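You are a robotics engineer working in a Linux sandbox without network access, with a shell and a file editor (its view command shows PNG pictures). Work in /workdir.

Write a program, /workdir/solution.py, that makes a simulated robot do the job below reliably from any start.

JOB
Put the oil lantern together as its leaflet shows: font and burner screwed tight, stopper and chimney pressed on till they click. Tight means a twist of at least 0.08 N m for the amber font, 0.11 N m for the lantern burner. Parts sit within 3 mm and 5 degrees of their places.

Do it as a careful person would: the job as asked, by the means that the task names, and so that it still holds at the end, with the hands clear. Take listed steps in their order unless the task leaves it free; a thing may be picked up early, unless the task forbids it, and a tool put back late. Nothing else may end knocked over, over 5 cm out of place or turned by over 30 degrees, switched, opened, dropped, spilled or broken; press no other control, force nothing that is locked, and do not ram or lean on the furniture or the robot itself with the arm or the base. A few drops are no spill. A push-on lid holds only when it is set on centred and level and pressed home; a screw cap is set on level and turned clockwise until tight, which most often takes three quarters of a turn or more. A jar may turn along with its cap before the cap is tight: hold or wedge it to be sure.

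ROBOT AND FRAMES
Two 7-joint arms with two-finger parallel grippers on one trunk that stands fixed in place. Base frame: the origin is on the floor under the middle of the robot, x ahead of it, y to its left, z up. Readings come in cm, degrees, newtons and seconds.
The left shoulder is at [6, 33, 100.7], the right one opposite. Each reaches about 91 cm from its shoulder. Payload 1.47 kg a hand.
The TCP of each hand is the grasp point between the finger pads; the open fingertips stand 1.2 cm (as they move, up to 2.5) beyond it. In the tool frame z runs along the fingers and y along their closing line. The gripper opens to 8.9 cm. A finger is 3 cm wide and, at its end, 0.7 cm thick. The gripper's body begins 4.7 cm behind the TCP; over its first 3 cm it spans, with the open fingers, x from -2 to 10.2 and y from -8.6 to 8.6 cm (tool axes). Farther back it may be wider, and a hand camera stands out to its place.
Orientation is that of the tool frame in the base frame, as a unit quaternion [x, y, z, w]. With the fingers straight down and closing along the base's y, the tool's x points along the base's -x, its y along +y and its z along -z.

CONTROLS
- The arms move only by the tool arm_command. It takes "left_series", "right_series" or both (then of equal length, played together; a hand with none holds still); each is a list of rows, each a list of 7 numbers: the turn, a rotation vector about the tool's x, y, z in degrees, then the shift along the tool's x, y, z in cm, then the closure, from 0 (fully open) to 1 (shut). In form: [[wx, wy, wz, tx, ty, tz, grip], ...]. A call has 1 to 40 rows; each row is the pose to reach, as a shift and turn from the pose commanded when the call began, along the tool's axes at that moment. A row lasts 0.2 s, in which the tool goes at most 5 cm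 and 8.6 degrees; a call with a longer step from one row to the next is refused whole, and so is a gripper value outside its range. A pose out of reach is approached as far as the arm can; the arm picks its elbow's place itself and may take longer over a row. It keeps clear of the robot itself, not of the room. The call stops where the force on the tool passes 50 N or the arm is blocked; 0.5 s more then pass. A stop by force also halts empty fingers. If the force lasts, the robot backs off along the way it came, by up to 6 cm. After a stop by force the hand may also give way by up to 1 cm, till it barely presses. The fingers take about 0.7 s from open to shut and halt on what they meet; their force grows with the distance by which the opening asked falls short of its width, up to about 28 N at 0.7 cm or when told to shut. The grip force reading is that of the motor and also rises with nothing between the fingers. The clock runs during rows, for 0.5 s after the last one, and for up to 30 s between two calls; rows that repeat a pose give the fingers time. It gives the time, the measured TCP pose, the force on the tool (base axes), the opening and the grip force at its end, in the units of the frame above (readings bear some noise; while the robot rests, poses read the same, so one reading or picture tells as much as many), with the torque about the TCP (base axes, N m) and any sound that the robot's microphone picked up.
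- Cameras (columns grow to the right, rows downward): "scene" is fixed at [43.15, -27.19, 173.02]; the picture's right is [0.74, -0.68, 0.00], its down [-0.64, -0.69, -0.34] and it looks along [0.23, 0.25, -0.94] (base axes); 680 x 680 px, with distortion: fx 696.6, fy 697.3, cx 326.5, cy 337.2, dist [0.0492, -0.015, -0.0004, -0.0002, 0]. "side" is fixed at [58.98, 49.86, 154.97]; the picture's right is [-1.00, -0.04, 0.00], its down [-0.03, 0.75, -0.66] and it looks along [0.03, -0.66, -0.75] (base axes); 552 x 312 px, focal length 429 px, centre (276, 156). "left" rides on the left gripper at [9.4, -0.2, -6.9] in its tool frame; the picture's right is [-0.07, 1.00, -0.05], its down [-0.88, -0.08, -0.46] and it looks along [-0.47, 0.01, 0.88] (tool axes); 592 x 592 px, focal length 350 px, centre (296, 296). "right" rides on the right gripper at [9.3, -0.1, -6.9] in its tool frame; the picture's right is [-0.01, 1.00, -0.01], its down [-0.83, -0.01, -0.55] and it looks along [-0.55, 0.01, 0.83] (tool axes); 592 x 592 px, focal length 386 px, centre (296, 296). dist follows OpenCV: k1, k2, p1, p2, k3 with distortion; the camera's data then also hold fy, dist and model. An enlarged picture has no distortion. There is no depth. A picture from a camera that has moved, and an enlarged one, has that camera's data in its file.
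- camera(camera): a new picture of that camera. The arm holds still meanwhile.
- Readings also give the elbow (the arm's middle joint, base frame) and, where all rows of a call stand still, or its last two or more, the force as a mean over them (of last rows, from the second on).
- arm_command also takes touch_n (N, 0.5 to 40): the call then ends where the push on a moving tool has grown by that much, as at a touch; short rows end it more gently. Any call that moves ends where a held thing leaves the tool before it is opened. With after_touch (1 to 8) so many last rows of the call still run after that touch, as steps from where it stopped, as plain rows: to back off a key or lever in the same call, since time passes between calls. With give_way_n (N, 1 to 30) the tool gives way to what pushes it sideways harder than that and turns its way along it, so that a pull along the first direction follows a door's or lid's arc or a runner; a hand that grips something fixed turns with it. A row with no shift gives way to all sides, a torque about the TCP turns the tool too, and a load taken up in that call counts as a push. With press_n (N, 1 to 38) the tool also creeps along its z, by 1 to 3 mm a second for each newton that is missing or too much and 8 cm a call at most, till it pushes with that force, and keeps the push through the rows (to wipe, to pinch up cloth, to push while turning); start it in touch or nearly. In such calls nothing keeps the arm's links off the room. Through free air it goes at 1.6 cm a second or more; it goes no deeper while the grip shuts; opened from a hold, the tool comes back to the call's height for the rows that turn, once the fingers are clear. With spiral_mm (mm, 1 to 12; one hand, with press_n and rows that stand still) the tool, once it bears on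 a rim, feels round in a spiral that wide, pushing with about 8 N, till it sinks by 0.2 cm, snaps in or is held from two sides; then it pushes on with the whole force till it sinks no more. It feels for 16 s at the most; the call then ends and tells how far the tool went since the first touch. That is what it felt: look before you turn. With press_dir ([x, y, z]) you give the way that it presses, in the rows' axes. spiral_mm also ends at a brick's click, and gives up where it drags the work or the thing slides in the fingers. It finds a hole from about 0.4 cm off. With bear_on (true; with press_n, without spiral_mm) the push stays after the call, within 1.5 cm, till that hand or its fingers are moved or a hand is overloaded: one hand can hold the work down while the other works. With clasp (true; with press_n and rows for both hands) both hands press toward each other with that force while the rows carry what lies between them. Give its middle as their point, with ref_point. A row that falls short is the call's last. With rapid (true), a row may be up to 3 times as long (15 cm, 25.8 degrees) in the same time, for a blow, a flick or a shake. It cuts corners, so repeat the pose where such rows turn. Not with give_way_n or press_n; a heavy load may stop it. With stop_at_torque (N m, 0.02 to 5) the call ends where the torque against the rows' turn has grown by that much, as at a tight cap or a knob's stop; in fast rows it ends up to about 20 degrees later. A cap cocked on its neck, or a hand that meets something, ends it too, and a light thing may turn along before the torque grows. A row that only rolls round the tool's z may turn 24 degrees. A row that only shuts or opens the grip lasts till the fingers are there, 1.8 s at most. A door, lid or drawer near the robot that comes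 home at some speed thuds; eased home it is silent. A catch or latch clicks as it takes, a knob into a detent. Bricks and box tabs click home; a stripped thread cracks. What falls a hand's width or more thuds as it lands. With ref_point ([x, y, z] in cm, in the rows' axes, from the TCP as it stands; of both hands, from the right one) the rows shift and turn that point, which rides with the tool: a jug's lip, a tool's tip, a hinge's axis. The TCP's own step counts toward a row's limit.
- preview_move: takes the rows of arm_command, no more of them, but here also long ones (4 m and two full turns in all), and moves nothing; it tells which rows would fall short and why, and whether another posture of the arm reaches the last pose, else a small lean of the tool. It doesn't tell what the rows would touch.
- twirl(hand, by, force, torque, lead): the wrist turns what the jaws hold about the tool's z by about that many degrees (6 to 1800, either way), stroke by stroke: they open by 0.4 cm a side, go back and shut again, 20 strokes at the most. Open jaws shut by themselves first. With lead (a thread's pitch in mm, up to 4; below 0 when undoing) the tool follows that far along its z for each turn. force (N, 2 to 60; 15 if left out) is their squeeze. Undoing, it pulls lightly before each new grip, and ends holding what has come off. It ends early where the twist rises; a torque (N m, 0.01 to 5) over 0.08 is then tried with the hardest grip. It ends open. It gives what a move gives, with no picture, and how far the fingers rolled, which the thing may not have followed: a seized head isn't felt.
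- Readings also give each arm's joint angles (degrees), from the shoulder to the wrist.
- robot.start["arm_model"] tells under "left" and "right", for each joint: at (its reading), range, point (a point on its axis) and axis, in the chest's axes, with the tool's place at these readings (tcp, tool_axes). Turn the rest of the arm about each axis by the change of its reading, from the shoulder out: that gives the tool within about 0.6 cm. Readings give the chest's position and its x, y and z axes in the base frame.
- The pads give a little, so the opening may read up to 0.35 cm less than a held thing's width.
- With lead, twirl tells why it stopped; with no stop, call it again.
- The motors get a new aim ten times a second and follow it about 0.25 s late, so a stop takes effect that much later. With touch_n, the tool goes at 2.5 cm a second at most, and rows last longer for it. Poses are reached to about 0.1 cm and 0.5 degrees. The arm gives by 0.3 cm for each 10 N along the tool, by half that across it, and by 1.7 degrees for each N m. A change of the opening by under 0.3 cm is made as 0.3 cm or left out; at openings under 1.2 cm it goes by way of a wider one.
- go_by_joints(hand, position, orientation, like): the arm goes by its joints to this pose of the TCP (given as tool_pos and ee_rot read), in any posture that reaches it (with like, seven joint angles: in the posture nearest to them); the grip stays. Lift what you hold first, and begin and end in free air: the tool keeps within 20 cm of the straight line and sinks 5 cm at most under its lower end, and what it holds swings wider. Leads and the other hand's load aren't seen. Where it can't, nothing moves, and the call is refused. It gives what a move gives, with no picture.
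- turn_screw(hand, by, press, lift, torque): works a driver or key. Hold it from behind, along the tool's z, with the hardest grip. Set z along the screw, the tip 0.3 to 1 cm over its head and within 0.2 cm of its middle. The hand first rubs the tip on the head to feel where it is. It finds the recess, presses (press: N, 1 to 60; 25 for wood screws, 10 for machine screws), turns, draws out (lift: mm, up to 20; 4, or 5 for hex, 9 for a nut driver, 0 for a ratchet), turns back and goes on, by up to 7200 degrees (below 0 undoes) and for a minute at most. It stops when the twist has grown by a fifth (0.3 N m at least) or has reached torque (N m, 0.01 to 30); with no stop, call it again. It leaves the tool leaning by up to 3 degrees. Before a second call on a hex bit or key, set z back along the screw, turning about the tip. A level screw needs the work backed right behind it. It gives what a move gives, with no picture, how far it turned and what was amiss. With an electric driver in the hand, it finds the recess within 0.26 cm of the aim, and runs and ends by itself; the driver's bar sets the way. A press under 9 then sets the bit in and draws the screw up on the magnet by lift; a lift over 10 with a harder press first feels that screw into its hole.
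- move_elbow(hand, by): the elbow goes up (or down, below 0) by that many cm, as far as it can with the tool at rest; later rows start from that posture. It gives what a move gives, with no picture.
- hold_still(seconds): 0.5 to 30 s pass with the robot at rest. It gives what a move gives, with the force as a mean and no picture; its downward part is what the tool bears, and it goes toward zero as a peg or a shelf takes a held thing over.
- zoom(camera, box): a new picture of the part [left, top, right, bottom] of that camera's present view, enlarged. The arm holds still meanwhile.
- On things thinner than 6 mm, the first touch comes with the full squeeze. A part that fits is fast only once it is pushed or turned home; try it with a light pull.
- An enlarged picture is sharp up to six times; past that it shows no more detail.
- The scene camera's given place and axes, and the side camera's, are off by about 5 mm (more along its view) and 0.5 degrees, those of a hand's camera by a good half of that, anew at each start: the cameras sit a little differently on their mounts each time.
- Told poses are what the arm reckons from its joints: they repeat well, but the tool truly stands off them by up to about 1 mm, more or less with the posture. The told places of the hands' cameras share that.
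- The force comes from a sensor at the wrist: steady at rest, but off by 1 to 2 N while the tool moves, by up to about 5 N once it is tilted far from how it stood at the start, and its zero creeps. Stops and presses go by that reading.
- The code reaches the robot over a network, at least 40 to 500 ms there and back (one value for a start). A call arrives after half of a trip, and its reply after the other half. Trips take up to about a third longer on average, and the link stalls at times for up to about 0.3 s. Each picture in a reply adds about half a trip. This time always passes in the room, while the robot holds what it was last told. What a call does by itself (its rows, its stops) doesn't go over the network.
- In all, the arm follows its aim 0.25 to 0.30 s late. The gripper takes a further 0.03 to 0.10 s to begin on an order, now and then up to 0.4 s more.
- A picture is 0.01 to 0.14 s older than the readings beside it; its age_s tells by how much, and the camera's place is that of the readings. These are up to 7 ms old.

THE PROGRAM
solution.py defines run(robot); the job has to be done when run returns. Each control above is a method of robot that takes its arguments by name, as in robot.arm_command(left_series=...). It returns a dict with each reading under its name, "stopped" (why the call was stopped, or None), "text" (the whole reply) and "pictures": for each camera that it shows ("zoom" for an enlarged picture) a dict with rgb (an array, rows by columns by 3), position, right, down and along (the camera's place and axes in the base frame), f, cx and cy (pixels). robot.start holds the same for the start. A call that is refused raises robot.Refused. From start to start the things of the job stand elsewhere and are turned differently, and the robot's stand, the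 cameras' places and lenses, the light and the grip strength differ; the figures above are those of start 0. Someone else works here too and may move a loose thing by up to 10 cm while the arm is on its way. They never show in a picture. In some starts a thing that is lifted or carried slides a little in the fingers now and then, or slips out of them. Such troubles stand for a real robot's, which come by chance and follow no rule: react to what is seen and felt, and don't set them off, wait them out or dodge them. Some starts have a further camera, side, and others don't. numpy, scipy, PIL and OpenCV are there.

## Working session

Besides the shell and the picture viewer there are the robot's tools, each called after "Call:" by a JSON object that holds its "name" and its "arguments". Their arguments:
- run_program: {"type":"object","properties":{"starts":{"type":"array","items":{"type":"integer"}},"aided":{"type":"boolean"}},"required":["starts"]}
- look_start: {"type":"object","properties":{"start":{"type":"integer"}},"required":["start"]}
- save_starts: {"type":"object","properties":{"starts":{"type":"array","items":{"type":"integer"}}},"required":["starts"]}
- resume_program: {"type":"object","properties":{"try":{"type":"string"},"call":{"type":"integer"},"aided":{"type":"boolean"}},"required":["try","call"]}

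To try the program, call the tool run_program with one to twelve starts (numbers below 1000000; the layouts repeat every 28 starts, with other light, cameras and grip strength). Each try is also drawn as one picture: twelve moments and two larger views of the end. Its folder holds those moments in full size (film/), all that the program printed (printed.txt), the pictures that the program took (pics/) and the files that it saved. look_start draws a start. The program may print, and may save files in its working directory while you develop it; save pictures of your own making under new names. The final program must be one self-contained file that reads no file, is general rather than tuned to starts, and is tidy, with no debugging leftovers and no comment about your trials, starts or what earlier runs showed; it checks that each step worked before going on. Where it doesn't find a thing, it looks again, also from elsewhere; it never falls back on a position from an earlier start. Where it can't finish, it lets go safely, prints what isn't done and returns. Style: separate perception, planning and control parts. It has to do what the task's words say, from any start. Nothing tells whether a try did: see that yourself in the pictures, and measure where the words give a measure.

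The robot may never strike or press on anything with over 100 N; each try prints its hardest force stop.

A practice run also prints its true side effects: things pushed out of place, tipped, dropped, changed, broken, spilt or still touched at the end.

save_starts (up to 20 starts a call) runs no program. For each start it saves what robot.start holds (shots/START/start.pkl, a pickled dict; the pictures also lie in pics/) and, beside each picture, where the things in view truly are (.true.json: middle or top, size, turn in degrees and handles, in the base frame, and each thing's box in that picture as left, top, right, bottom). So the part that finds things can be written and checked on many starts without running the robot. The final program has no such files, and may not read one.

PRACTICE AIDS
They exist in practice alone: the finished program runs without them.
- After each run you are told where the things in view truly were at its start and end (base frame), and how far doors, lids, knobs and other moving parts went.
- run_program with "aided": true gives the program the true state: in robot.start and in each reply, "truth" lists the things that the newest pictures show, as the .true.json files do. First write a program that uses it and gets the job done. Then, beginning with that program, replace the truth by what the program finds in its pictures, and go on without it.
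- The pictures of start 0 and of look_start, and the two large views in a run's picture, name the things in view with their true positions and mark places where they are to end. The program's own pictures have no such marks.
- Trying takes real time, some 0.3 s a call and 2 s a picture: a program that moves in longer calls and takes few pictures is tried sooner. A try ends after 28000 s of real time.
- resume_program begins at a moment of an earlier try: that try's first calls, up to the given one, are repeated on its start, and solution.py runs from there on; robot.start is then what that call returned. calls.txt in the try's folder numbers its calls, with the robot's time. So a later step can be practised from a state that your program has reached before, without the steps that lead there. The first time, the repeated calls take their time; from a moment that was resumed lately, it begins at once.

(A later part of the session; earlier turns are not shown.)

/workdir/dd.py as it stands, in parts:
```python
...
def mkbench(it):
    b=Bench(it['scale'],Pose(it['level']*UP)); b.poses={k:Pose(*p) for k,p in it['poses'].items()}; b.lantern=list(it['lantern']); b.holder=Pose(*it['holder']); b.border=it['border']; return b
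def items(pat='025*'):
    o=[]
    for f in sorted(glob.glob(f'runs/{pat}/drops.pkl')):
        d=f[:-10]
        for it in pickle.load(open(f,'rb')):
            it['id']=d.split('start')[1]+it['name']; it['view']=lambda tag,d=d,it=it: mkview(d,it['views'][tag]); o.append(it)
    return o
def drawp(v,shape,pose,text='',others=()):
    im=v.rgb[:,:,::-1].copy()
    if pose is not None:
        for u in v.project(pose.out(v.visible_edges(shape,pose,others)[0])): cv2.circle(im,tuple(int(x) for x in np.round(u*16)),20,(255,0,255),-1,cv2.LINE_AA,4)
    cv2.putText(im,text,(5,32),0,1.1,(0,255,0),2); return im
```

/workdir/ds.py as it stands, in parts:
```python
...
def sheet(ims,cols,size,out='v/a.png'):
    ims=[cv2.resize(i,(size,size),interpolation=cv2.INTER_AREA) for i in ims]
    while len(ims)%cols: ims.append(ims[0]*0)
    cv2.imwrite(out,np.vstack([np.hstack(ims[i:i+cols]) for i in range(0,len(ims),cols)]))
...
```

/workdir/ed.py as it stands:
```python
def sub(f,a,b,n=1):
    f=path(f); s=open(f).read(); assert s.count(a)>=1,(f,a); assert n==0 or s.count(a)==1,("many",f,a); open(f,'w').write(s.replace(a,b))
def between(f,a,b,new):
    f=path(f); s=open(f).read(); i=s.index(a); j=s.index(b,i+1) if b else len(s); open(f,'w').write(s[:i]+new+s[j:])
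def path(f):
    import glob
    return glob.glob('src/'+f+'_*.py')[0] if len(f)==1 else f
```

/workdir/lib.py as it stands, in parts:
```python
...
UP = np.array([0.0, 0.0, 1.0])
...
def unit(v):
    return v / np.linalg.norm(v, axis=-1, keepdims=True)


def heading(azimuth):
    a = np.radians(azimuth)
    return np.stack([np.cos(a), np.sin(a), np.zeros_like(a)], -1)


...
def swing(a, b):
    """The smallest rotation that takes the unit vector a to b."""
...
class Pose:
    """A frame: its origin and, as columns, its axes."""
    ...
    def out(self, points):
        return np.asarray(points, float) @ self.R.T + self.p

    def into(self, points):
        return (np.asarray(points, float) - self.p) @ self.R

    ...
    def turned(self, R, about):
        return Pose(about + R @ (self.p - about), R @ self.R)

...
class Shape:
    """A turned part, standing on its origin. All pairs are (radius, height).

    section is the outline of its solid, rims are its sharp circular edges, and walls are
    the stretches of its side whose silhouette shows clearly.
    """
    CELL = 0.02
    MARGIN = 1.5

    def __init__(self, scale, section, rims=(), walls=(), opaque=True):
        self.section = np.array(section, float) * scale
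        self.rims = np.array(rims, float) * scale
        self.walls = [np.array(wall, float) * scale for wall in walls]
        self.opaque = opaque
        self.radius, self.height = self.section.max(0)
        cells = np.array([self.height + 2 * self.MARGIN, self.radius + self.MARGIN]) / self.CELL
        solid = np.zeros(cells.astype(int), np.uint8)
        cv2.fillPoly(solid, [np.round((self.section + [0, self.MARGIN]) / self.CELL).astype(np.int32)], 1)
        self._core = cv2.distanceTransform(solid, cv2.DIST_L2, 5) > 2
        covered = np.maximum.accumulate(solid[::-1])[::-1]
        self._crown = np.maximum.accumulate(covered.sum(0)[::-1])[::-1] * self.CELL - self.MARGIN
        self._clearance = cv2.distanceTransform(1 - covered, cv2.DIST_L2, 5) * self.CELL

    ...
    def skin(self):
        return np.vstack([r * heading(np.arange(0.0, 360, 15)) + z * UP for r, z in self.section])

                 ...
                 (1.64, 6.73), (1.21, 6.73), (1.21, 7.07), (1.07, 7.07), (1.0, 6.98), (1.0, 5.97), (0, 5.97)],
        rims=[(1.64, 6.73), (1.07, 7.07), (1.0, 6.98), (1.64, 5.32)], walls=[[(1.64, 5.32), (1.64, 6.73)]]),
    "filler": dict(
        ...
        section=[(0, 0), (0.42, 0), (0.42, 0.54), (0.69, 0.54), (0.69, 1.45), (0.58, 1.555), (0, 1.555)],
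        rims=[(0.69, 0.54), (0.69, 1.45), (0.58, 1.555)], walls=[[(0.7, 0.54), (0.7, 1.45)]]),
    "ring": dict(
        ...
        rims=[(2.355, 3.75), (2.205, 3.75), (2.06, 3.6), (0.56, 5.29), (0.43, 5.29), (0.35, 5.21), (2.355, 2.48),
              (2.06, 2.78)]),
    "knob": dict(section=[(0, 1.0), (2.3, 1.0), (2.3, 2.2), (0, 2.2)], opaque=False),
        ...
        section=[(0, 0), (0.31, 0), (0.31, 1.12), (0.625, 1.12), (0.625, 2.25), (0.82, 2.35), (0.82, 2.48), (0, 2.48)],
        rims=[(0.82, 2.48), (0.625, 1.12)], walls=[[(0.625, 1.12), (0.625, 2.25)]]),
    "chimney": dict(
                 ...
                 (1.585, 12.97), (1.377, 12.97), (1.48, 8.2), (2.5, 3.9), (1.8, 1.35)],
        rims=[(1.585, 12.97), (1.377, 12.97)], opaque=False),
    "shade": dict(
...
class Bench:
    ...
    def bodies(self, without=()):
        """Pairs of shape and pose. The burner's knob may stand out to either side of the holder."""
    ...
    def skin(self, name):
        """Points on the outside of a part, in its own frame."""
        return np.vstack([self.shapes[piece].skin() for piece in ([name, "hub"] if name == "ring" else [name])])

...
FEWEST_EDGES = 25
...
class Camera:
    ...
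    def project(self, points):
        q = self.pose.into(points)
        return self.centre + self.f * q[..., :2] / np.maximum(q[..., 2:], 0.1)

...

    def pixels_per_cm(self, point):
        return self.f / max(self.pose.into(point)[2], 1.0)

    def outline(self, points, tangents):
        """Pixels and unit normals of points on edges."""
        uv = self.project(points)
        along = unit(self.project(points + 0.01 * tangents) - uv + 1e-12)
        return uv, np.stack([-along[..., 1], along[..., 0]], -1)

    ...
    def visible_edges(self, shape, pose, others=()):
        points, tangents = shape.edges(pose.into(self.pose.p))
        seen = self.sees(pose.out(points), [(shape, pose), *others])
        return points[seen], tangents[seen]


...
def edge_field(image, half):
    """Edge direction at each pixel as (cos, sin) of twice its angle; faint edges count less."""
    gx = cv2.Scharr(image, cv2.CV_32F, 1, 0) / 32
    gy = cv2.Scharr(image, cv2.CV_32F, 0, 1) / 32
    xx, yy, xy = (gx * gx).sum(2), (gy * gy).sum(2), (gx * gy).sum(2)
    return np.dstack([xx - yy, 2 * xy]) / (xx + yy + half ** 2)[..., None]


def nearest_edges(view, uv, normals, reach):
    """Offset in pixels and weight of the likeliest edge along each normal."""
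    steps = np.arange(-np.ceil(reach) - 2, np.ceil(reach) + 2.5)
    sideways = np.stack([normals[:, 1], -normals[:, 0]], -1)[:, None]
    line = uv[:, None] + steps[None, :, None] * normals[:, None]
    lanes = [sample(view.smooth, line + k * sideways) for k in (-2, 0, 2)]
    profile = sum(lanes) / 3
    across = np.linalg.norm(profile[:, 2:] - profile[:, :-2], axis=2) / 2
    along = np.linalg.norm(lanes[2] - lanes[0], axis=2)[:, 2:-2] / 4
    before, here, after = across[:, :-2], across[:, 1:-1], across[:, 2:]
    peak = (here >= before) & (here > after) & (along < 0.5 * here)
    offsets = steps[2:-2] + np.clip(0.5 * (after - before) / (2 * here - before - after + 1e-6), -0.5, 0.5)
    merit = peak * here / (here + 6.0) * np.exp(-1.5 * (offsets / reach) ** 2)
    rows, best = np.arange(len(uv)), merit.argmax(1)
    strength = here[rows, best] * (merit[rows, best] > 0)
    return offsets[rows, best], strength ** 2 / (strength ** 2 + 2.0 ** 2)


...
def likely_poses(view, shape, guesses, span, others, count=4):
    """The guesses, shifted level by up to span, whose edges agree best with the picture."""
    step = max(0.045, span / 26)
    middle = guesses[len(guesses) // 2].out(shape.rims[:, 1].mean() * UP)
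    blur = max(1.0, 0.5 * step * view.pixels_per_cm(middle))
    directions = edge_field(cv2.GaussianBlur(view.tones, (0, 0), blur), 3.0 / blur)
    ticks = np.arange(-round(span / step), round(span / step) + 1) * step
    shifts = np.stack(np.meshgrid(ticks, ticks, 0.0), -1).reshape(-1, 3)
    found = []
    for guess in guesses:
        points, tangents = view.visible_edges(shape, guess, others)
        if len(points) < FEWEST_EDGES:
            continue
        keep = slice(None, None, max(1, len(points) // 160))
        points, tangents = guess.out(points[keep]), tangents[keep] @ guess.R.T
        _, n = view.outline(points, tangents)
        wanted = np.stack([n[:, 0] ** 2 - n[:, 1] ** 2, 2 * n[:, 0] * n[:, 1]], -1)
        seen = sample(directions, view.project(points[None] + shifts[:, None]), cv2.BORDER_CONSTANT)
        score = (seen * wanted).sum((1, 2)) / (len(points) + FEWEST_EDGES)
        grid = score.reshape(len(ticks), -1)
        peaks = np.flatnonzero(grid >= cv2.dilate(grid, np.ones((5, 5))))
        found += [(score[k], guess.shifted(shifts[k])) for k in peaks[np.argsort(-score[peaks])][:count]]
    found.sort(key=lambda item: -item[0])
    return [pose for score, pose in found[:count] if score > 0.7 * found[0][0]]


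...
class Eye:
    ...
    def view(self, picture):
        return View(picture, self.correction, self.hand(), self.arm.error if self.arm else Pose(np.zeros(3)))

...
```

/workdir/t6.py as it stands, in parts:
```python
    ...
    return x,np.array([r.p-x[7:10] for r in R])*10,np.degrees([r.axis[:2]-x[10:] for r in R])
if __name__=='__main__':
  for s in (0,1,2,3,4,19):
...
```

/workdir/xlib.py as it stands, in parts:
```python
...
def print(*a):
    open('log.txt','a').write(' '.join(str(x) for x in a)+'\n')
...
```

View /workdir/v/a.png

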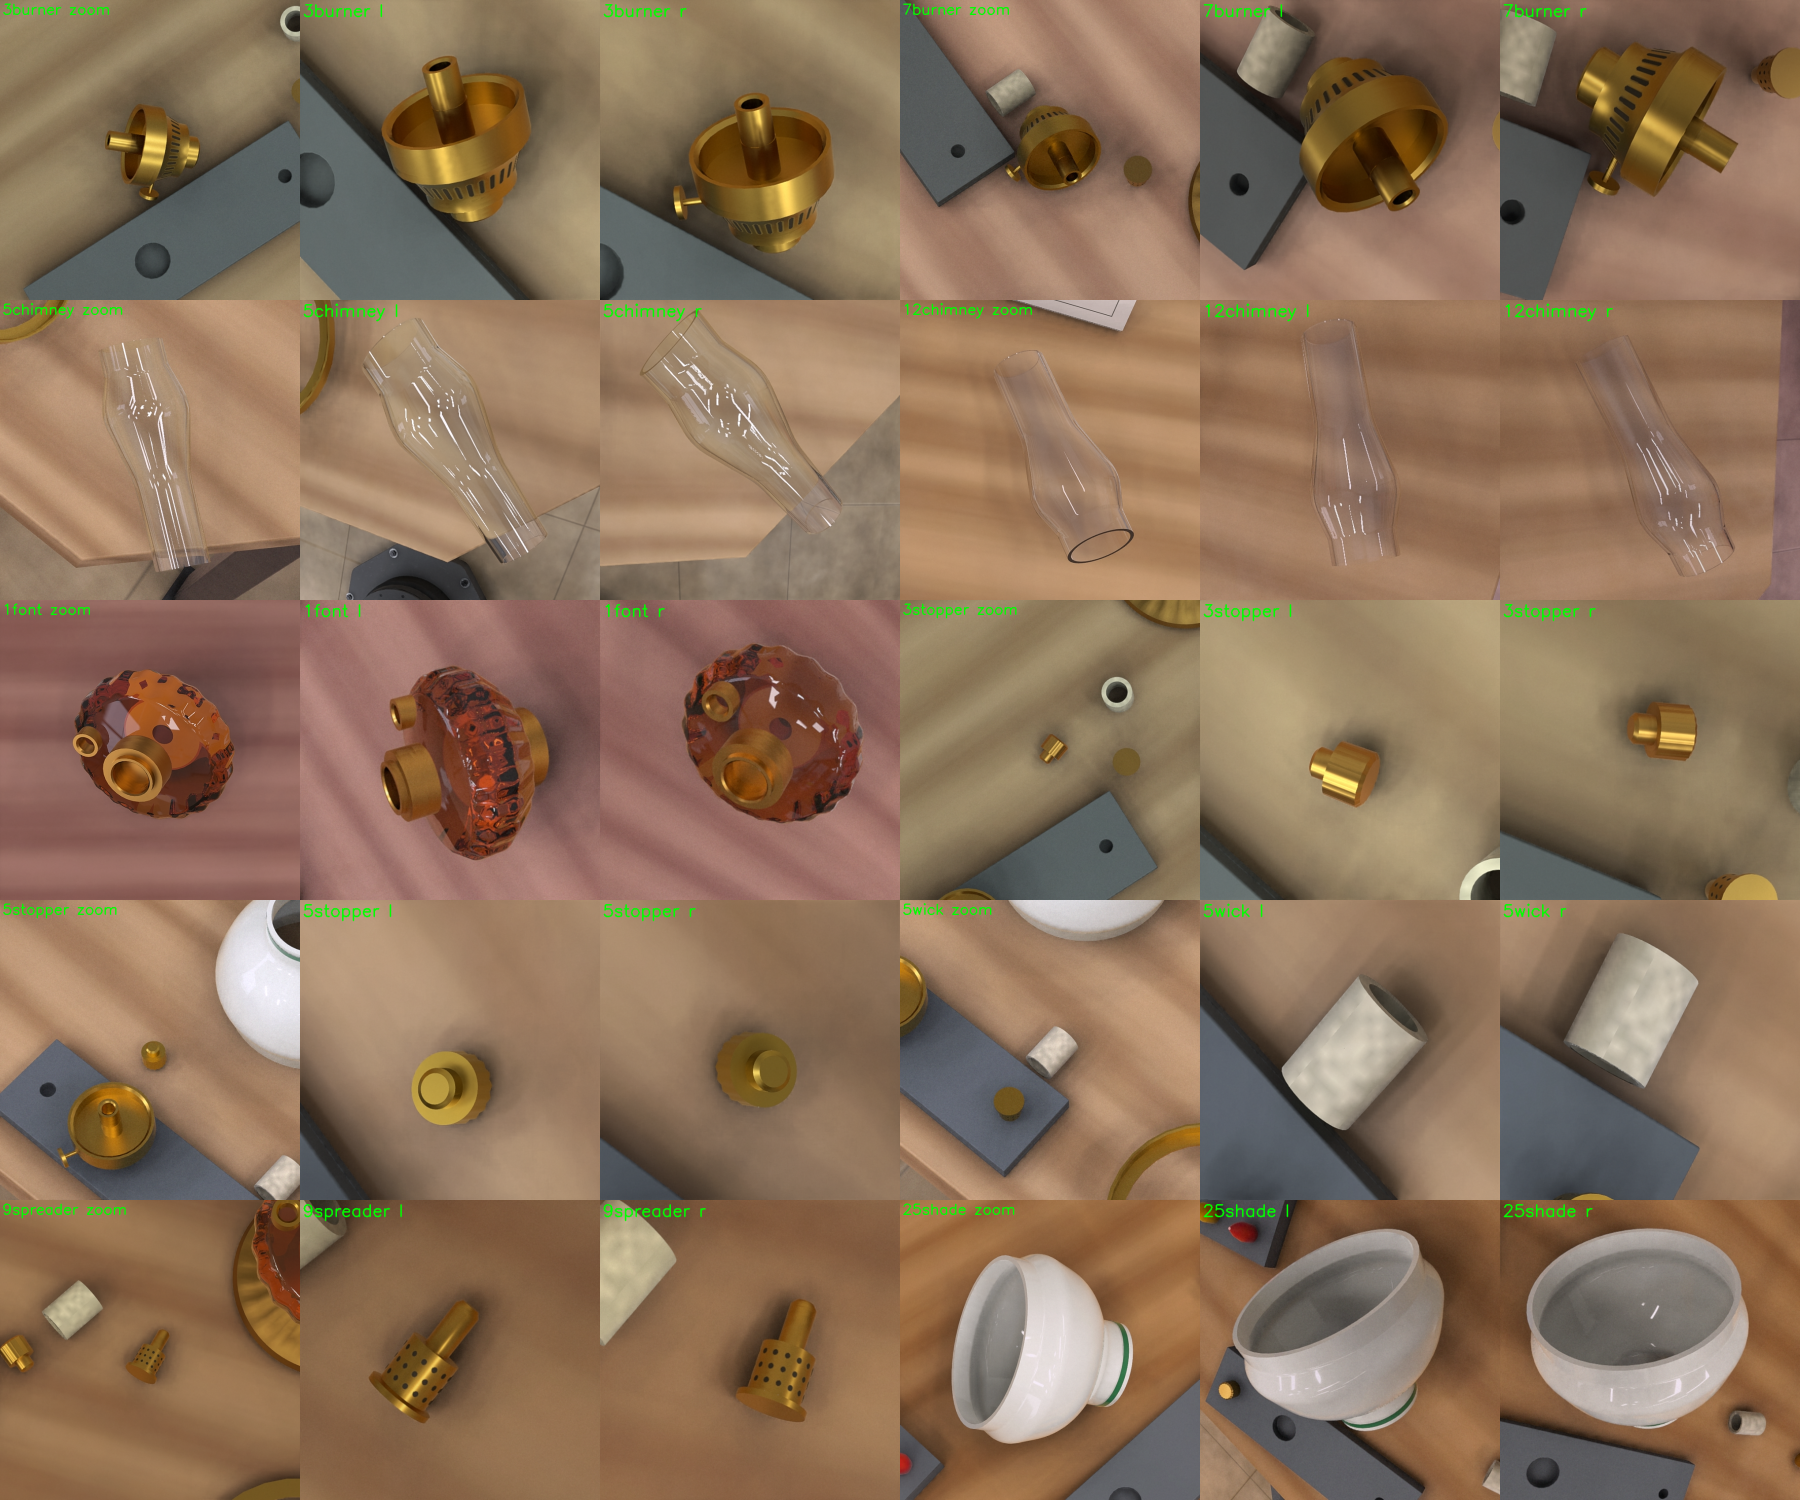

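```bash
cd /workdir && python3 - <<'E'
from ed import *
sub('b','''    section is the outline of its solid, rims are its sharp circular edges, and walls are
    the stretches of its side whose silhouette shows clearly.''','''    section is the outline of its solid, rims are its sharp circular edges, and walls are
    the stretches of its side whose silhouette shows clearly. flanks are further walls, with
    a rim at each end, that show once it has fallen over.''')
sub('b','rims=(), walls=(), opaque=True):','rims=(), walls=(), flanks=(), opaque=True):')
sub('b','''        self.radius, self.height = self.section.max(0)
''','''        all_rims = sorted({*rims, *(flank[end] for flank in flanks for end in (0, -1))})
        self.fallen = Shape(scale, section, all_rims, [*walls, *flanks], (), opaque) if flanks else self
        self.radius, self.height = self.section.max(0)
        self.middle = self.height / 2 * UP
        self.extent = np.hypot(*(self.section - [0, self.height / 2]).T).max()
''')
sub('b','''(1.64, 5.32)], walls=[[(1.64, 5.32), (1.64, 6.73)]]),''','''(1.64, 5.32)], walls=[[(1.64, 5.32), (1.64, 6.73)]],
        flanks=[[(1.9, 0), (1.9, 0.9)]]),''')
sub('b','''walls=[[(0.7, 0.54), (0.7, 1.45)]]),''','''walls=[[(0.7, 0.54), (0.7, 1.45)]],
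        flanks=[[(0.33, 0), (0.42, 0.09), (0.42, 0.54)]]),''')
sub('b','''              (2.06, 2.78)]),''','''              (2.06, 2.78)],
        flanks=[[(2.355, 2.48), (2.355, 3.75)], [(0.56, 2.78), (0.56, 5.29)], [(0.95, 0), (0.95, 0.75)]]),''')
sub('b','''walls=[[(0.625, 1.12), (0.625, 2.25)]]),''','''walls=[[(0.625, 1.12), (0.625, 2.25)]],
        flanks=[[(0.25, 0), (0.31, 0.08), (0.31, 1.12)], [(0.82, 2.35), (0.82, 2.48)]]),''')
sub('b','''(1.377, 12.97)], opaque=False),''','''(1.377, 12.97)], opaque=False,
        flanks=[[(2.0, 0), (2.0, 1.35), (2.45, 2.7), (2.7, 3.9), (2.5, 5.0), (2.05, 6.5), (1.68, 8.2), (1.585, 12.97)]]),''')
sub('c','''    def pixels_per_cm(''','''    def ray(self, uv):
        return self.pose.R @ unit(np.r_[uv - self.centre, self.f])

    def pixels_per_cm(''')
sub('c','''def nearest_edges(''','''def doubled(normals):
    """Edge directions in the form that edge_field gives."""
    x, y = normals.T
    return np.stack([x * x - y * y, 2 * x * y], -1)


def nearest_edges(''')
sub('c','''        _, n = view.outline(points, tangents)
        wanted = np.stack([n[:, 0] ** 2 - n[:, 1] ** 2, 2 * n[:, 0] * n[:, 1]], -1)
''','''        wanted = doubled(view.outline(points, tangents)[1])
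''')
E
./build; cat > any.py <<'E'
from dd import *
def all_ways_up(spacing):
    axes = [np.sin(np.radians(lean)) * heading(azimuth) + np.cos(np.radians(lean)) * UP for lean in range(0, 181, spacing)
            for azimuth in np.linspace(0, 360, int(1 + 360 / spacing * np.sin(np.radians(lean))), endpoint=False)]
    return [swing(UP, axis) for axis in axes]

def any_poses(view, shape, distances, count, size=22, half=3.0, sig=1.0):
    """Rough poses of a part that lies any way up, anywhere in the picture, at one of these distances."""
    ahead, found = view.ray(view.size / 2), []
    for distance in distances:
        middle = view.pose.p + distance * ahead
        shrink = size / shape.extent / view.pixels_per_cm(middle)
        small = cv2.resize(view.tones, None, fx=shrink, fy=shrink, interpolation=cv2.INTER_AREA if shrink<1 else cv2.INTER_LINEAR)
        directions = edge_field(cv2.GaussianBlur(small, (0, 0), sig), half)
        for R in all_ways_up(15):
            pose = Pose(middle - R @ shape.middle, R)
            points, tangents = view.visible_edges(shape, pose)
            uv, normals = view.outline(pose.out(points), tangents @ R.T)
            template = np.zeros((4 * size + 1, 4 * size + 1, 2), np.float32)
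            cells = np.round((uv - view.size / 2) * shrink).astype(int).clip(-2*size,2*size) + 2 * size
            np.add.at(template, (cells[:, 1], cells[:, 0]), doubled(normals) / (len(points) + FEWEST_EDGES))
            _, score, _, peak = cv2.minMaxLoc(sum(cv2.filter2D(directions[..., k], -1, template[..., k], borderType=cv2.BORDER_CONSTANT) for k in (0, 1)))
            found.append((score, pose.turned(swing(ahead, view.ray((np.array(peak) + 0.5) / shrink - 0.5)), view.pose.p)))
    return sorted(found, key=lambda one: -one[0])[:count]
if __name__=='__main__':
    import sys,time
    ims=[]
    for it in items():
        if it['name'] in('ring','shade') and it['truth']['tilt']>60 or (it['truth']['tilt']<5 and len(sys.argv)<3): continue
        b=mkbench(it); sh=b.shapes[it['name']].fallen; v=it['view'](sys.argv[1]); c=np.array(it['truth']['centre']); t=time.time(); v.hand=None
        d=(b.level+1.5-v.pose.p[2])/v.ray(v.size/2)[2]
        F=any_poses(v,sh,[d],300)
        ok=[np.linalg.norm(v.project(p.out(sh.middle))-v.project(c))/v.pixels_per_cm(c)<.4*sh.extent+.3 and min(abs(p.lean-it['truth']['tilt']),abs(180-p.lean-it['truth']['tilt']) if it['name']=='wick' else 99)<20 for s,p in F]
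        print(it['id'],it['truth']['tilt'],'rank',ok.index(True) if any(ok) else None,'%.2f %.2f'%(F[0][0],F[ok.index(True)][0] if any(ok) else 0),end=' | ')
        ims.append(drawp(v,sh,F[0][1],it['id']))
    print(time.time()-t); sheet(ims,8,230)
E
python3 any.py far; python3 any.py tile
```

```text
1font 52 rank 0 0.68 0.68 | 10burner 65 rank 2 0.51 0.47 | 10stopper 90 rank 59 0.60 0.43 | 12spreader 81 rank 64 0.80 0.35 | 12stopper 90 rank 85 0.85 0.39 | 12chimney 97 rank 37 0.57 0.32 | 14wick 67 rank 1 0.62 0.61 | 14stopper 90 rank 45 0.58 0.41 | 14chimney 99 rank 168 0.45 0.21 | 16wick 90 rank 0 0.71 0.71 | 17wick 90 rank 0 0.59 0.59 | 17stopper 90 rank 31 0.59 0.43 | 25wick 90 rank 0 0.74 0.74 | 25spreader 81 rank 43 0.50 0.36 | 25chimney 97 rank 2 0.51 0.49 | 25stopper 180 rank 0 0.56 0.56 | 3font 138 rank 2 0.79 0.75 | 3stopper 90 rank 84 0.75 0.42 | 3burner 65 rank 1 0.50 0.50 | 5wick 90 rank 0 0.66 0.66 | 5stopper 180 rank 8 0.66 0.60 | 5burner 65 rank 25 0.60 0.42 | 5ring 15 rank 1 0.71 0.68 | 5chimney 97 rank None 0.55 0.00 | 6stopper 90 rank 85 0.77 0.42 | 6burner 66 rank 7 0.53 0.44 | 7wick 90 rank 0 0.74 0.74 | 7burner 65 rank 0 0.59 0.59 | 9stopper 90 rank 120 0.79 0.39 | 9wick 90 rank 0 0.74 0.74 | 9spreader 81 rank 42 0.56 0.37 | 9burner 65 rank 6 0.55 0.46 | 1.5824625492095947
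1font 52 rank 22 0.68 0.59 | 10burner 65 rank 9 0.50 0.44 | 10stopper 90 rank 11 0.59 0.48 | 12spreader 81 rank 188 0.76 0.22 | 12stopper 90 rank 102 0.75 0.38 | 12chimney 97 rank 54 0.89 0.35 | 14wick 67 rank 3 0.73 0.66 | 14stopper 90 rank 24 0.68 0.48 | 14chimney 99 rank 133 0.48 0.24 | 16wick 90 rank 0 0.73 0.73 | 17wick 90 rank 9 0.73 0.59 | 17stopper 90 rank 2 0.47 0.43 | 25wick 90 rank 0 0.64 0.64 | 25spreader 81 rank 0 0.59 0.59 | 25chimney 97 rank 4 0.53 0.45 | 25stopper 180 rank 4 0.55 0.53 | 3font 138 rank 4 0.84 0.84 | 3stopper 90 rank 113 0.84 0.37 | 3burner 65 rank 0 0.50 0.50 | 5wick 90 rank 2 0.69 0.62 | 5stopper 180 rank 5 0.62 0.59 | 5burner 65 rank 1 0.60 0.59 | 5ring 15 rank 0 0.75 0.75 | 5chimney 97 rank 28 0.63 0.38 | 6stopper 90 rank 19 0.50 0.41 | 6burner 66 rank 2 0.52 0.49 | 7wick 90 rank 0 0.58 0.58 | 7burner 65 rank 0 0.63 0.63 | 9stopper 90 rank 111 0.80 0.37 | 9wick 90 rank 1 0.65 0.62 | 9spreader 81 rank 11 0.71 0.56 | 9burner 65 rank 2 0.51 0.49 | 1.6091153621673584
```

```bash
cd /workdir && cat > any2.py <<'E'
from any import *
import sys
RESTS=dict(font=(0,52,138),stopper=(0,90,180),ring=(0,15),burner=(0,65,139),wick=(0,90),spreader=(0,81,180),chimney=(97,),shade=(0,))
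IT=items()
def scoremap(view,shape,distance,Rs,size,half,sig):
    ahead=view.ray(view.size/2); middle=view.pose.p+distance*ahead
    shrink=size/shape.extent/view.pixels_per_cm(middle)
    if sig<0:
        d=edge_field(view.smooth,half); d=cv2.GaussianBlur(cv2.resize(d,None,fx=shrink,fy=shrink,interpolation=cv2.INTER_AREA),(0,0),-sig)
    else:
        d=edge_field(cv2.GaussianBlur(cv2.resize(view.tones,None,fx=shrink,fy=shrink,interpolation=cv2.INTER_AREA),(0,0),sig),half)
    S=[]
    for R in Rs:
        pose=Pose(middle-R@shape.middle,R); key=(id(view),R.tobytes())
        if key not in C: 
            points,tangents=view.visible_edges(shape,pose); C[key]=view.outline(pose.out(points),tangents@R.T)
        uv,normals=C[key]
        t=np.zeros((3*size+1,3*size+1,2),np.float32); h=3*size//2
        cells=np.round((uv-view.size/2)*shrink).astype(int).clip(-h,h)+h
        np.add.at(t,(cells[:,1],cells[:,0]),doubled(normals))
        n=np.linalg.norm(t,axis=2,keepdims=True)
        if NORM: t=t/(n+1e-3); t/=(n>.3).sum()+size
        else: t/=len(uv)+25
        S.append(sum(cv2.filter2D(d[...,k],-1,t[...,k],borderType=cv2.BORDER_CONSTANT) for k in (0,1)))
    return np.max(S,0),shrink
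cfgs=[(n,s,h,g) for n in (0,1) for s,h,g in [(12,3,.7),(16,3,.8),(16,6,.8),(22,3,1.),(22,6,1.),(32,3,1.),(32,1.5,1.),(22,2,-.8)]]
res={c:[] for c in cfgs}; ids=[]
for k,it in enumerate(IT):
    if it['name'] in('ring','shade') or it['truth']['tilt']<5: continue
    b=mkbench(it); sh=b.shapes[it['name']].fallen; v=it['view'](sys.argv[1]); c=np.array(it['truth']['centre']); v.hand=None; C={}
    mask=np.zeros(v.rgb.shape[:2],np.uint8)
    for s,p in b.bodies():
        if (v.pose.into(p.out(s.skin()))[:,2]>1).all(): cv2.fillConvexPoly(mask,cv2.convexHull(v.project(p.out(s.skin())).astype(np.int32)),1)
    for o in IT[:k]:
        if o['level']==it['level']: cv2.circle(mask,v.project(o['truth']['centre']).clip(-1e4,1e4).astype(int),int(b.shapes[o['name']].extent*v.pixels_per_cm(c)*1.1),1,-1)
    Rs=[swing(UP,np.sin(np.radians(l))*heading(a)+np.cos(np.radians(l))*UP) for l in RESTS[it['name']] for a in np.linspace(0,360,int(1+36*np.sin(np.radians(l))),endpoint=False)]
    d=(b.level+sh.radius-v.pose.p[2])/v.ray(v.size/2)[2]; ids.append(it['name'][:2])
    for cfg in cfgs:
        NORM=cfg[0]; S,shr=scoremap(v,sh,d,Rs,*cfg[1:]); S[cv2.resize(mask,S.shape[::-1])>0]=0
        pk=np.argwhere((S>=cv2.dilate(S,np.ones((cfg[1]*2|1,)*2)))&(S>0)); pk=pk[np.argsort(-S[tuple(pk.T)])]
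        ok=[np.linalg.norm(p[::-1]/shr-v.project(c))/v.pixels_per_cm(c)<.6*sh.extent+.3 for p in pk]
        res[cfg].append(ok.index(True) if any(ok) else 99)
o=np.argsort(ids,kind='stable'); print(' '*20,' '.join(ids[i] for i in o))
for c in cfgs: print('%-20s'%(c,),' '.join('%2d'%res[c][i] for i in o))
E
(python3 any2.py tile > /tmp/a; cat /tmp/a) & python3 any2.py far > /tmp/b; wait; cat /tmp/b
```

```text
                     bu bu bu bu bu bu ch ch ch ch fo fo sp sp sp st st st st st st st st st wi wi wi wi wi wi wi
(0, 12, 3, 0.7)       0  0  3  0  0  0 99 99  0 99  3  0  0  0  0  0 11 12  1 99  0  0  0  0 10  0  0  0  0  0  0
(0, 16, 3, 0.8)       0  0  0  0  0  0 99 99  0 99  2  0  0  0  0  0 11  9  1 99  0  0  0  0  6  0  0  0  0  0  0
(0, 16, 6, 0.8)       0  0  0  0  0  0 99 99 99  1  1  0  1  0  0  0  8  5  0 99  0  0  0  0  3  0  0  0  0  0  0
(0, 22, 3, 1.0)       0  0  0  0  0  0 99 99  0 99  1  0 99  0  0  0 99  5  0 99  0  0  0  0 99  0  0  0  0  0  0
(0, 22, 6, 1.0)       0  0  0  0  0  0 99 99 99  1  0  0 99  0  0  0  7  2  0 99  0  0  0  0  4  0  0  0  0  0  0
(0, 32, 3, 1.0)       0  0  0  0  0  0 99 99  0  2  0  0 99  0  0  0  8  4  0 99  0  0  0  0  8  0  0  0  0  0  0
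(0, 32, 1.5, 1.0)     0  0  0  0  0  0 99  2  0 99  0  0 99  0  0  0 99  6  0 99  0  0  0  0 19  0  0  0  0  0  0
(0, 22, 2, -0.8)     99  0  1  1  0  0 99 99 99 99  2  0 99  0  0  0  9  6  0 99  0  0  0  0 10  0  0  1  0  0  0
(1, 12, 3, 0.7)       0  0  0  0  0  0 99 99  1 99 99  0  0  0  0  0 10  3  1 99  0  0  0  0  0  0  0  0  0  0  0
(1, 16, 3, 0.8)       0  0  0  0  0  0 99 99  0 99 99  0 99  0  0  0  8  3  1 99  0  0  0  0  0  0  0  0  0  0  0
(1, 16, 6, 0.8)       0  0  0  0  0  0 99 99  0 99 99  0 99  0  0  0  8  2  0 99  0  0  0  0  0  0  0  0  0  0  0
(1, 22, 3, 1.0)       0  0  0  0  0  0 99 99  0  1  1  0 99  0  0  0 99  3  0 99  0  0  0  0  0  0  0  0  0  0  0
(1, 22, 6, 1.0)       0  0  0  0  0  0 99 99  0  2  0  0 99  0  0  0  7  2  0 99  0  0  0  0  0  0  0  0  0  0  0
(1, 32, 3, 1.0)       0  0  0  0  0  0 99 99  0 99  0  0  0  0  0  0  8  2  0 99  0  0  0  0  1  0  0  0  0  0  0
(1, 32, 1.5, 1.0)     0  0  0  0  0  0 99 99  0 99  0  0  0  0  0  0  7  4  0 99  0  0  0  0  1  0  0  0  0  0  0
(1, 22, 2, -0.8)      0  0  0  0  0  0  1  0  0 99  2  0  0  0  0  0  7  4  0 99  0  0  0  0  0  0  0  0  0  0  0
                     bu bu bu bu bu bu ch ch ch ch fo fo sp sp sp st st st st st st st st st wi wi wi wi wi wi wi
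(0, 12, 3, 0.7)       0  2  1  1  1  0 99  1  0 99  0  0  0  1  0  0  4  1  1  1  0  0  0  0  1  0  0  0  0  0  0
(0, 16, 3, 0.8)       0  0  1  1  0  1 99  3  0 99  0  0  0  0  0  0  7  1  1  1  0  0  0  0  0  0  0  0  0  0  0
(0, 16, 6, 0.8)       0  0  1  0  0  0  3 99  0 99  0  0  0  1  0  1 99  1  1  0  1  0  0  0  0  0  1  0  0  0  0
(0, 22, 3, 1.0)       0  0  0  0  0  0  2  3  0 99  0  0  0  0  0  0 99  1  1  0  0  0  0  0  0  0  0  0  0  0  0
(0, 22, 6, 1.0)       0  0  1  0  0  0 99 99  1 99  0  0  1  1  1  1 99  1  1  1  1  0  0  0  0  0  2  0  0  0  0
(0, 32, 3, 1.0)       0  0  0  0  0  0  2 99  0 99  0  0  0  0  0  0 99  1  1  0  0  0  0  0  0  0  1  0  0  0  0
(0, 32, 1.5, 1.0)     0  0  0  0  0  0  2  1  0 99  0  0  0  0  0  0 99  1  1  0  0  0  0  1  0  0  0  0  0  0  0
(0, 22, 2, -0.8)      0  0  0  0  0  0  2 99  1 99  1  0  0  1  1  0 99  1  1  0  0  0  0  0  1  0  3  0  0  0  0
(1, 12, 3, 0.7)       0  0  0  0  0  0 99 99  0 99  0  0  0  1  0  0 13  1  1  1  0  0  0  0  0  0  0  0  0  0  0
(1, 16, 3, 0.8)       0  0  0  0  0  0 99 99  0 99  0  0  0  1  1  0 12  1  1  0  0  0  0  0  0  0  0  0  0  0  0
(1, 16, 6, 0.8)       0  0  0  0  0  0 99 99  0 99  0  0  0  1  1  0 99  1  1  0  0  0  6  0  0  0  0  0  0  0  0
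(1, 22, 3, 1.0)       0  0  0  0  0  0 99 99  0 99  0  0  0  1  1  0 99  1  1  0  0  0  0  0  0  0  0  0  0  0  0
(1, 22, 6, 1.0)       0  0  0  0  0  0 99 99  0 99  0  0  0  2  3  0 99  0  0  1  0  0  2  0  0  0  0  0  0  0  0
(1, 32, 3, 1.0)       0  0  0  0  0  0  1 99  0 99  0  0  0  1  1  0 99  0  0  0  0  0  0  0  0  0  0  0  0  0  0
(1, 32, 1.5, 1.0)     0  0  0  0  0  0  1 99  0 99  0  0  0  1  1  0  5  1  1  0  0  0  0  0  0  0  0  0  0  0  0
(1, 22, 2, -0.8)      0  0  0  0  0  0 99  1  0 99  1  0  0  1  3  0  6  1  1  0  0  0  0  0  0  0  0  0  0  0  0
```

```bash
cd /workdir && python3 - <<'E'
from ed import *
sub('any2.py',"    S=[]\n","""    d[cv2.resize(cv2.dilate(mask,np.ones((7,7))),d.shape[1::-1])>0]=0
    if NORM==2: d=d-cv2.GaussianBlur(d,(0,0),size/6)
    if NORM==3: d=d-cv2.GaussianBlur(d,(0,0),size)
    S=[]
""")
sub('any2.py',"for n in (0,1) for s,h,g in [(12,3,.7),(16,3,.8),(16,6,.8),(22,3,1.),(22,6,1.),(32,3,1.),(32,1.5,1.),(22,2,-.8)]","for n in (1,2,3) for s,h,g in [(32,1.5,1.),(32,2,-.6),(32,1,-.6),(48,2,-.6),(48,1,-.6)]")
sub('any2.py',"ids.append(it['name'][:2])","ids.append(it['name'][:2]); full.append(it['id'][:-len(it['name'])])")
sub('any2.py',"ids=[]","ids=[]; full=[]")
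sub('any2.py',"for c in cfgs: print","print(' '*20,' '.join('%2s'%full[i] for i in o))\nfor c in cfgs: print")
E
(python3 any2.py tile > /tmp/a; cat /tmp/a) & python3 any2.py far > /tmp/b; wait; cat /tmp/b
```

```text
                     bu bu bu bu bu bu ch ch ch ch fo fo sp sp sp st st st st st st st st st wi wi wi wi wi wi wi
                     10  3  5  6  7  9 12 14 25  5  1  3 12 25  9 10 12 14 17 25  3  5  6  9 14 16 17 25  5  7  9
(1, 32, 1.5, 1.0)     0  0  0  0  0  0 99 99  0  0  0  0  0  0  0  0  3  4  0 99  0  0  0  0  1  0  0  0  0  0  0
(1, 32, 2, -0.6)      0  0  0  0  0  0  0  0  0 99  0  0  0  0  0  0  5  4  0 99  0  0  0  0  4  0  0  0  0  0  0
(1, 32, 1, -0.6)      0  0  0  0  0  0  0  0  0 99  0  0  0  0  0  0  3  4  1 99  0  0  0  0  3  0  0  0  0  0  0
(1, 48, 2, -0.6)      0  0  0  0  0  0  1  0  0  3  0  0  0  0  0  0  3  4  0 99  0  0  0  0 11  0  0  0  0  0  0
(1, 48, 1, -0.6)      0  0  0  0  0  0  1  0  0 99  0  0  0  0  0  0  3  6  1 99  0  0  0  0 10  0  0  0  0  0  0
(2, 32, 1.5, 1.0)     0  0  0  0  0  0 99  1  0  1  0  0  0  0  0  0  4  0  0 99  0  0  0  0  3  0  0  0  0  0  0
(2, 32, 2, -0.6)      0  0  0  0  0  0  0  0  0 99  0  0  0  0  0  0  4  0  0 99  0  0  0  0  7  0  0  0  0  0  0
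(2, 32, 1, -0.6)      0  0  0  0  0  0  0  0  0 99  0  0  0  0  0  0  3  0  0 99  0  0  0  0  4  0  0  0  0  0  0
(2, 48, 2, -0.6)      0  0  0  0  0  0  0  0  0 99  0  0  0  0  0  0  6  0  0 99  0  0  0  0 13  0  0  0  0  0  0
(2, 48, 1, -0.6)      0  0  0  0  0  0  0  0  0 99  0  0  0  0  0  0  2  0  0 99  0  0  0  0  8  0  0  0  0  0  0
(3, 32, 1.5, 1.0)     0  0  0  0  0  0 99  1  0  1  0  0  0  0  0  0  1  2  0 99  0  0  0  0  2  0  0  0  0  0  0
(3, 32, 2, -0.6)      0  0  0  0  0  0  0  0  0 99  0  0  0  0  0  0  2  3  0 99  0  0  0  0  2  0  0  0  0  0  0
(3, 32, 1, -0.6)      0  0  0  0  0  0  0  0  0 99  0  0  0  0  0  0  2  3  1 99  0  0  0  0  3  0  0  0  0  0  0
(3, 48, 2, -0.6)      0  0  0  0  0  0  0  0  0 99  0  0  0  0  0  0  2  2  0 99  0  0  0  0  9  0  0  0  0  0  0
(3, 48, 1, -0.6)      0  0  0  0  0  0  0  0  0 99  0  0  0  0  0  0  2  3  1 99  0  0  0  0  5  0  0  0  0  0  0
                     bu bu bu bu bu bu ch ch ch ch fo fo sp sp sp st st st st st st st st st wi wi wi wi wi wi wi
                     10  3  5  6  7  9 12 14 25  5  1  3 12 25  9 10 12 14 17 25  3  5  6  9 14 16 17 25  5  7  9
(1, 32, 1.5, 1.0)     0  0  0  0  0  0  1 99  0 99  0  0  0  1  1  0 99  1  1 29  0  0  0  0  0  0  0  0  0  0  0
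(1, 32, 2, -0.6)      0  0  0  0  0  0 99  0  0  4  0  0  0  0  1  0 99  1  1 22  0  0  0  0  0  0  0  0  0  0  0
(1, 32, 1, -0.6)      0  0  0  0  0  0 99  0  0  3  0  0  0  0  2  0 99  1  1 32  0  0  0  0  0  0  0  0  0  0  0
(1, 48, 2, -0.6)      0  0  0  0  0  0 99  0  0  4  0  0  0  0  1  0 99  1  1 24  0  0  0  0  0  0  0  0  0  0  0
(1, 48, 1, -0.6)      0  0  0  0  0  0 99  0  0  3  0  0  0  0  2  0 99  1  1 31  0  0  0  0  0  0  0  0  0  0  0
(2, 32, 1.5, 1.0)     0  0  0  0  0  0  1 99  0  5  0  0  0  0  0  0 19  0  0 13  0  3  0  0  0  0  0  0  0  0  0
(2, 32, 2, -0.6)      0  0  0  0  0  0  3  0  0 99  0  0  0  0  0  0 15  0  0 10  0  2  0  0  0  0  0  0  2  0  0
(2, 32, 1, -0.6)      0  0  0  0  0  0  1  0  0 99  0  0  0  0  0  0 20  0  0  9  0  4  0  0  0  0  0  0  5  0  0
(2, 48, 2, -0.6)      0  0  0  0  0  0  3  0  0 99  0  0  0  0  0  0 99  0  0 10  0  3  0  0  0  0  0  0  1  0  0
(2, 48, 1, -0.6)      0  0  0  0  0  0  1  0  0 99  0  0  0  0  0  0 23  0  0 11  0  4  0  0  0  0  0  0  1  0  0
(3, 32, 1.5, 1.0)     0  0  0  0  0  0 99 99  0 99  0  0  0  0  1  0 11  1  1  9  0  0  0  0  0  0  0  0  0  0  0
(3, 32, 2, -0.6)      0  0  0  0  0  0  3  0  0  4  0  0  0  0  1  0  8  1  1 10  0  0  0  0  0  0  0  0  0  0  0
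(3, 32, 1, -0.6)      0  0  0  0  0  0  1  0  0  3  0  0  0  0  1  0  8  1  1 10  0  0  0  0  0  0  0  0  0  0  0
(3, 48, 2, -0.6)      0  0  0  0  0  0  2  0  0 99  0  0  0  0  1  0 12  1  1  7  0  0  0  0  0  0  0  0  0  0  0
(3, 48, 1, -0.6)      0  0  0  0  0  0  1  0  0  4  0  0  0  0  1  0 10  1  1  8  0  0  0  0  0  0  0  0  0  0  0
```

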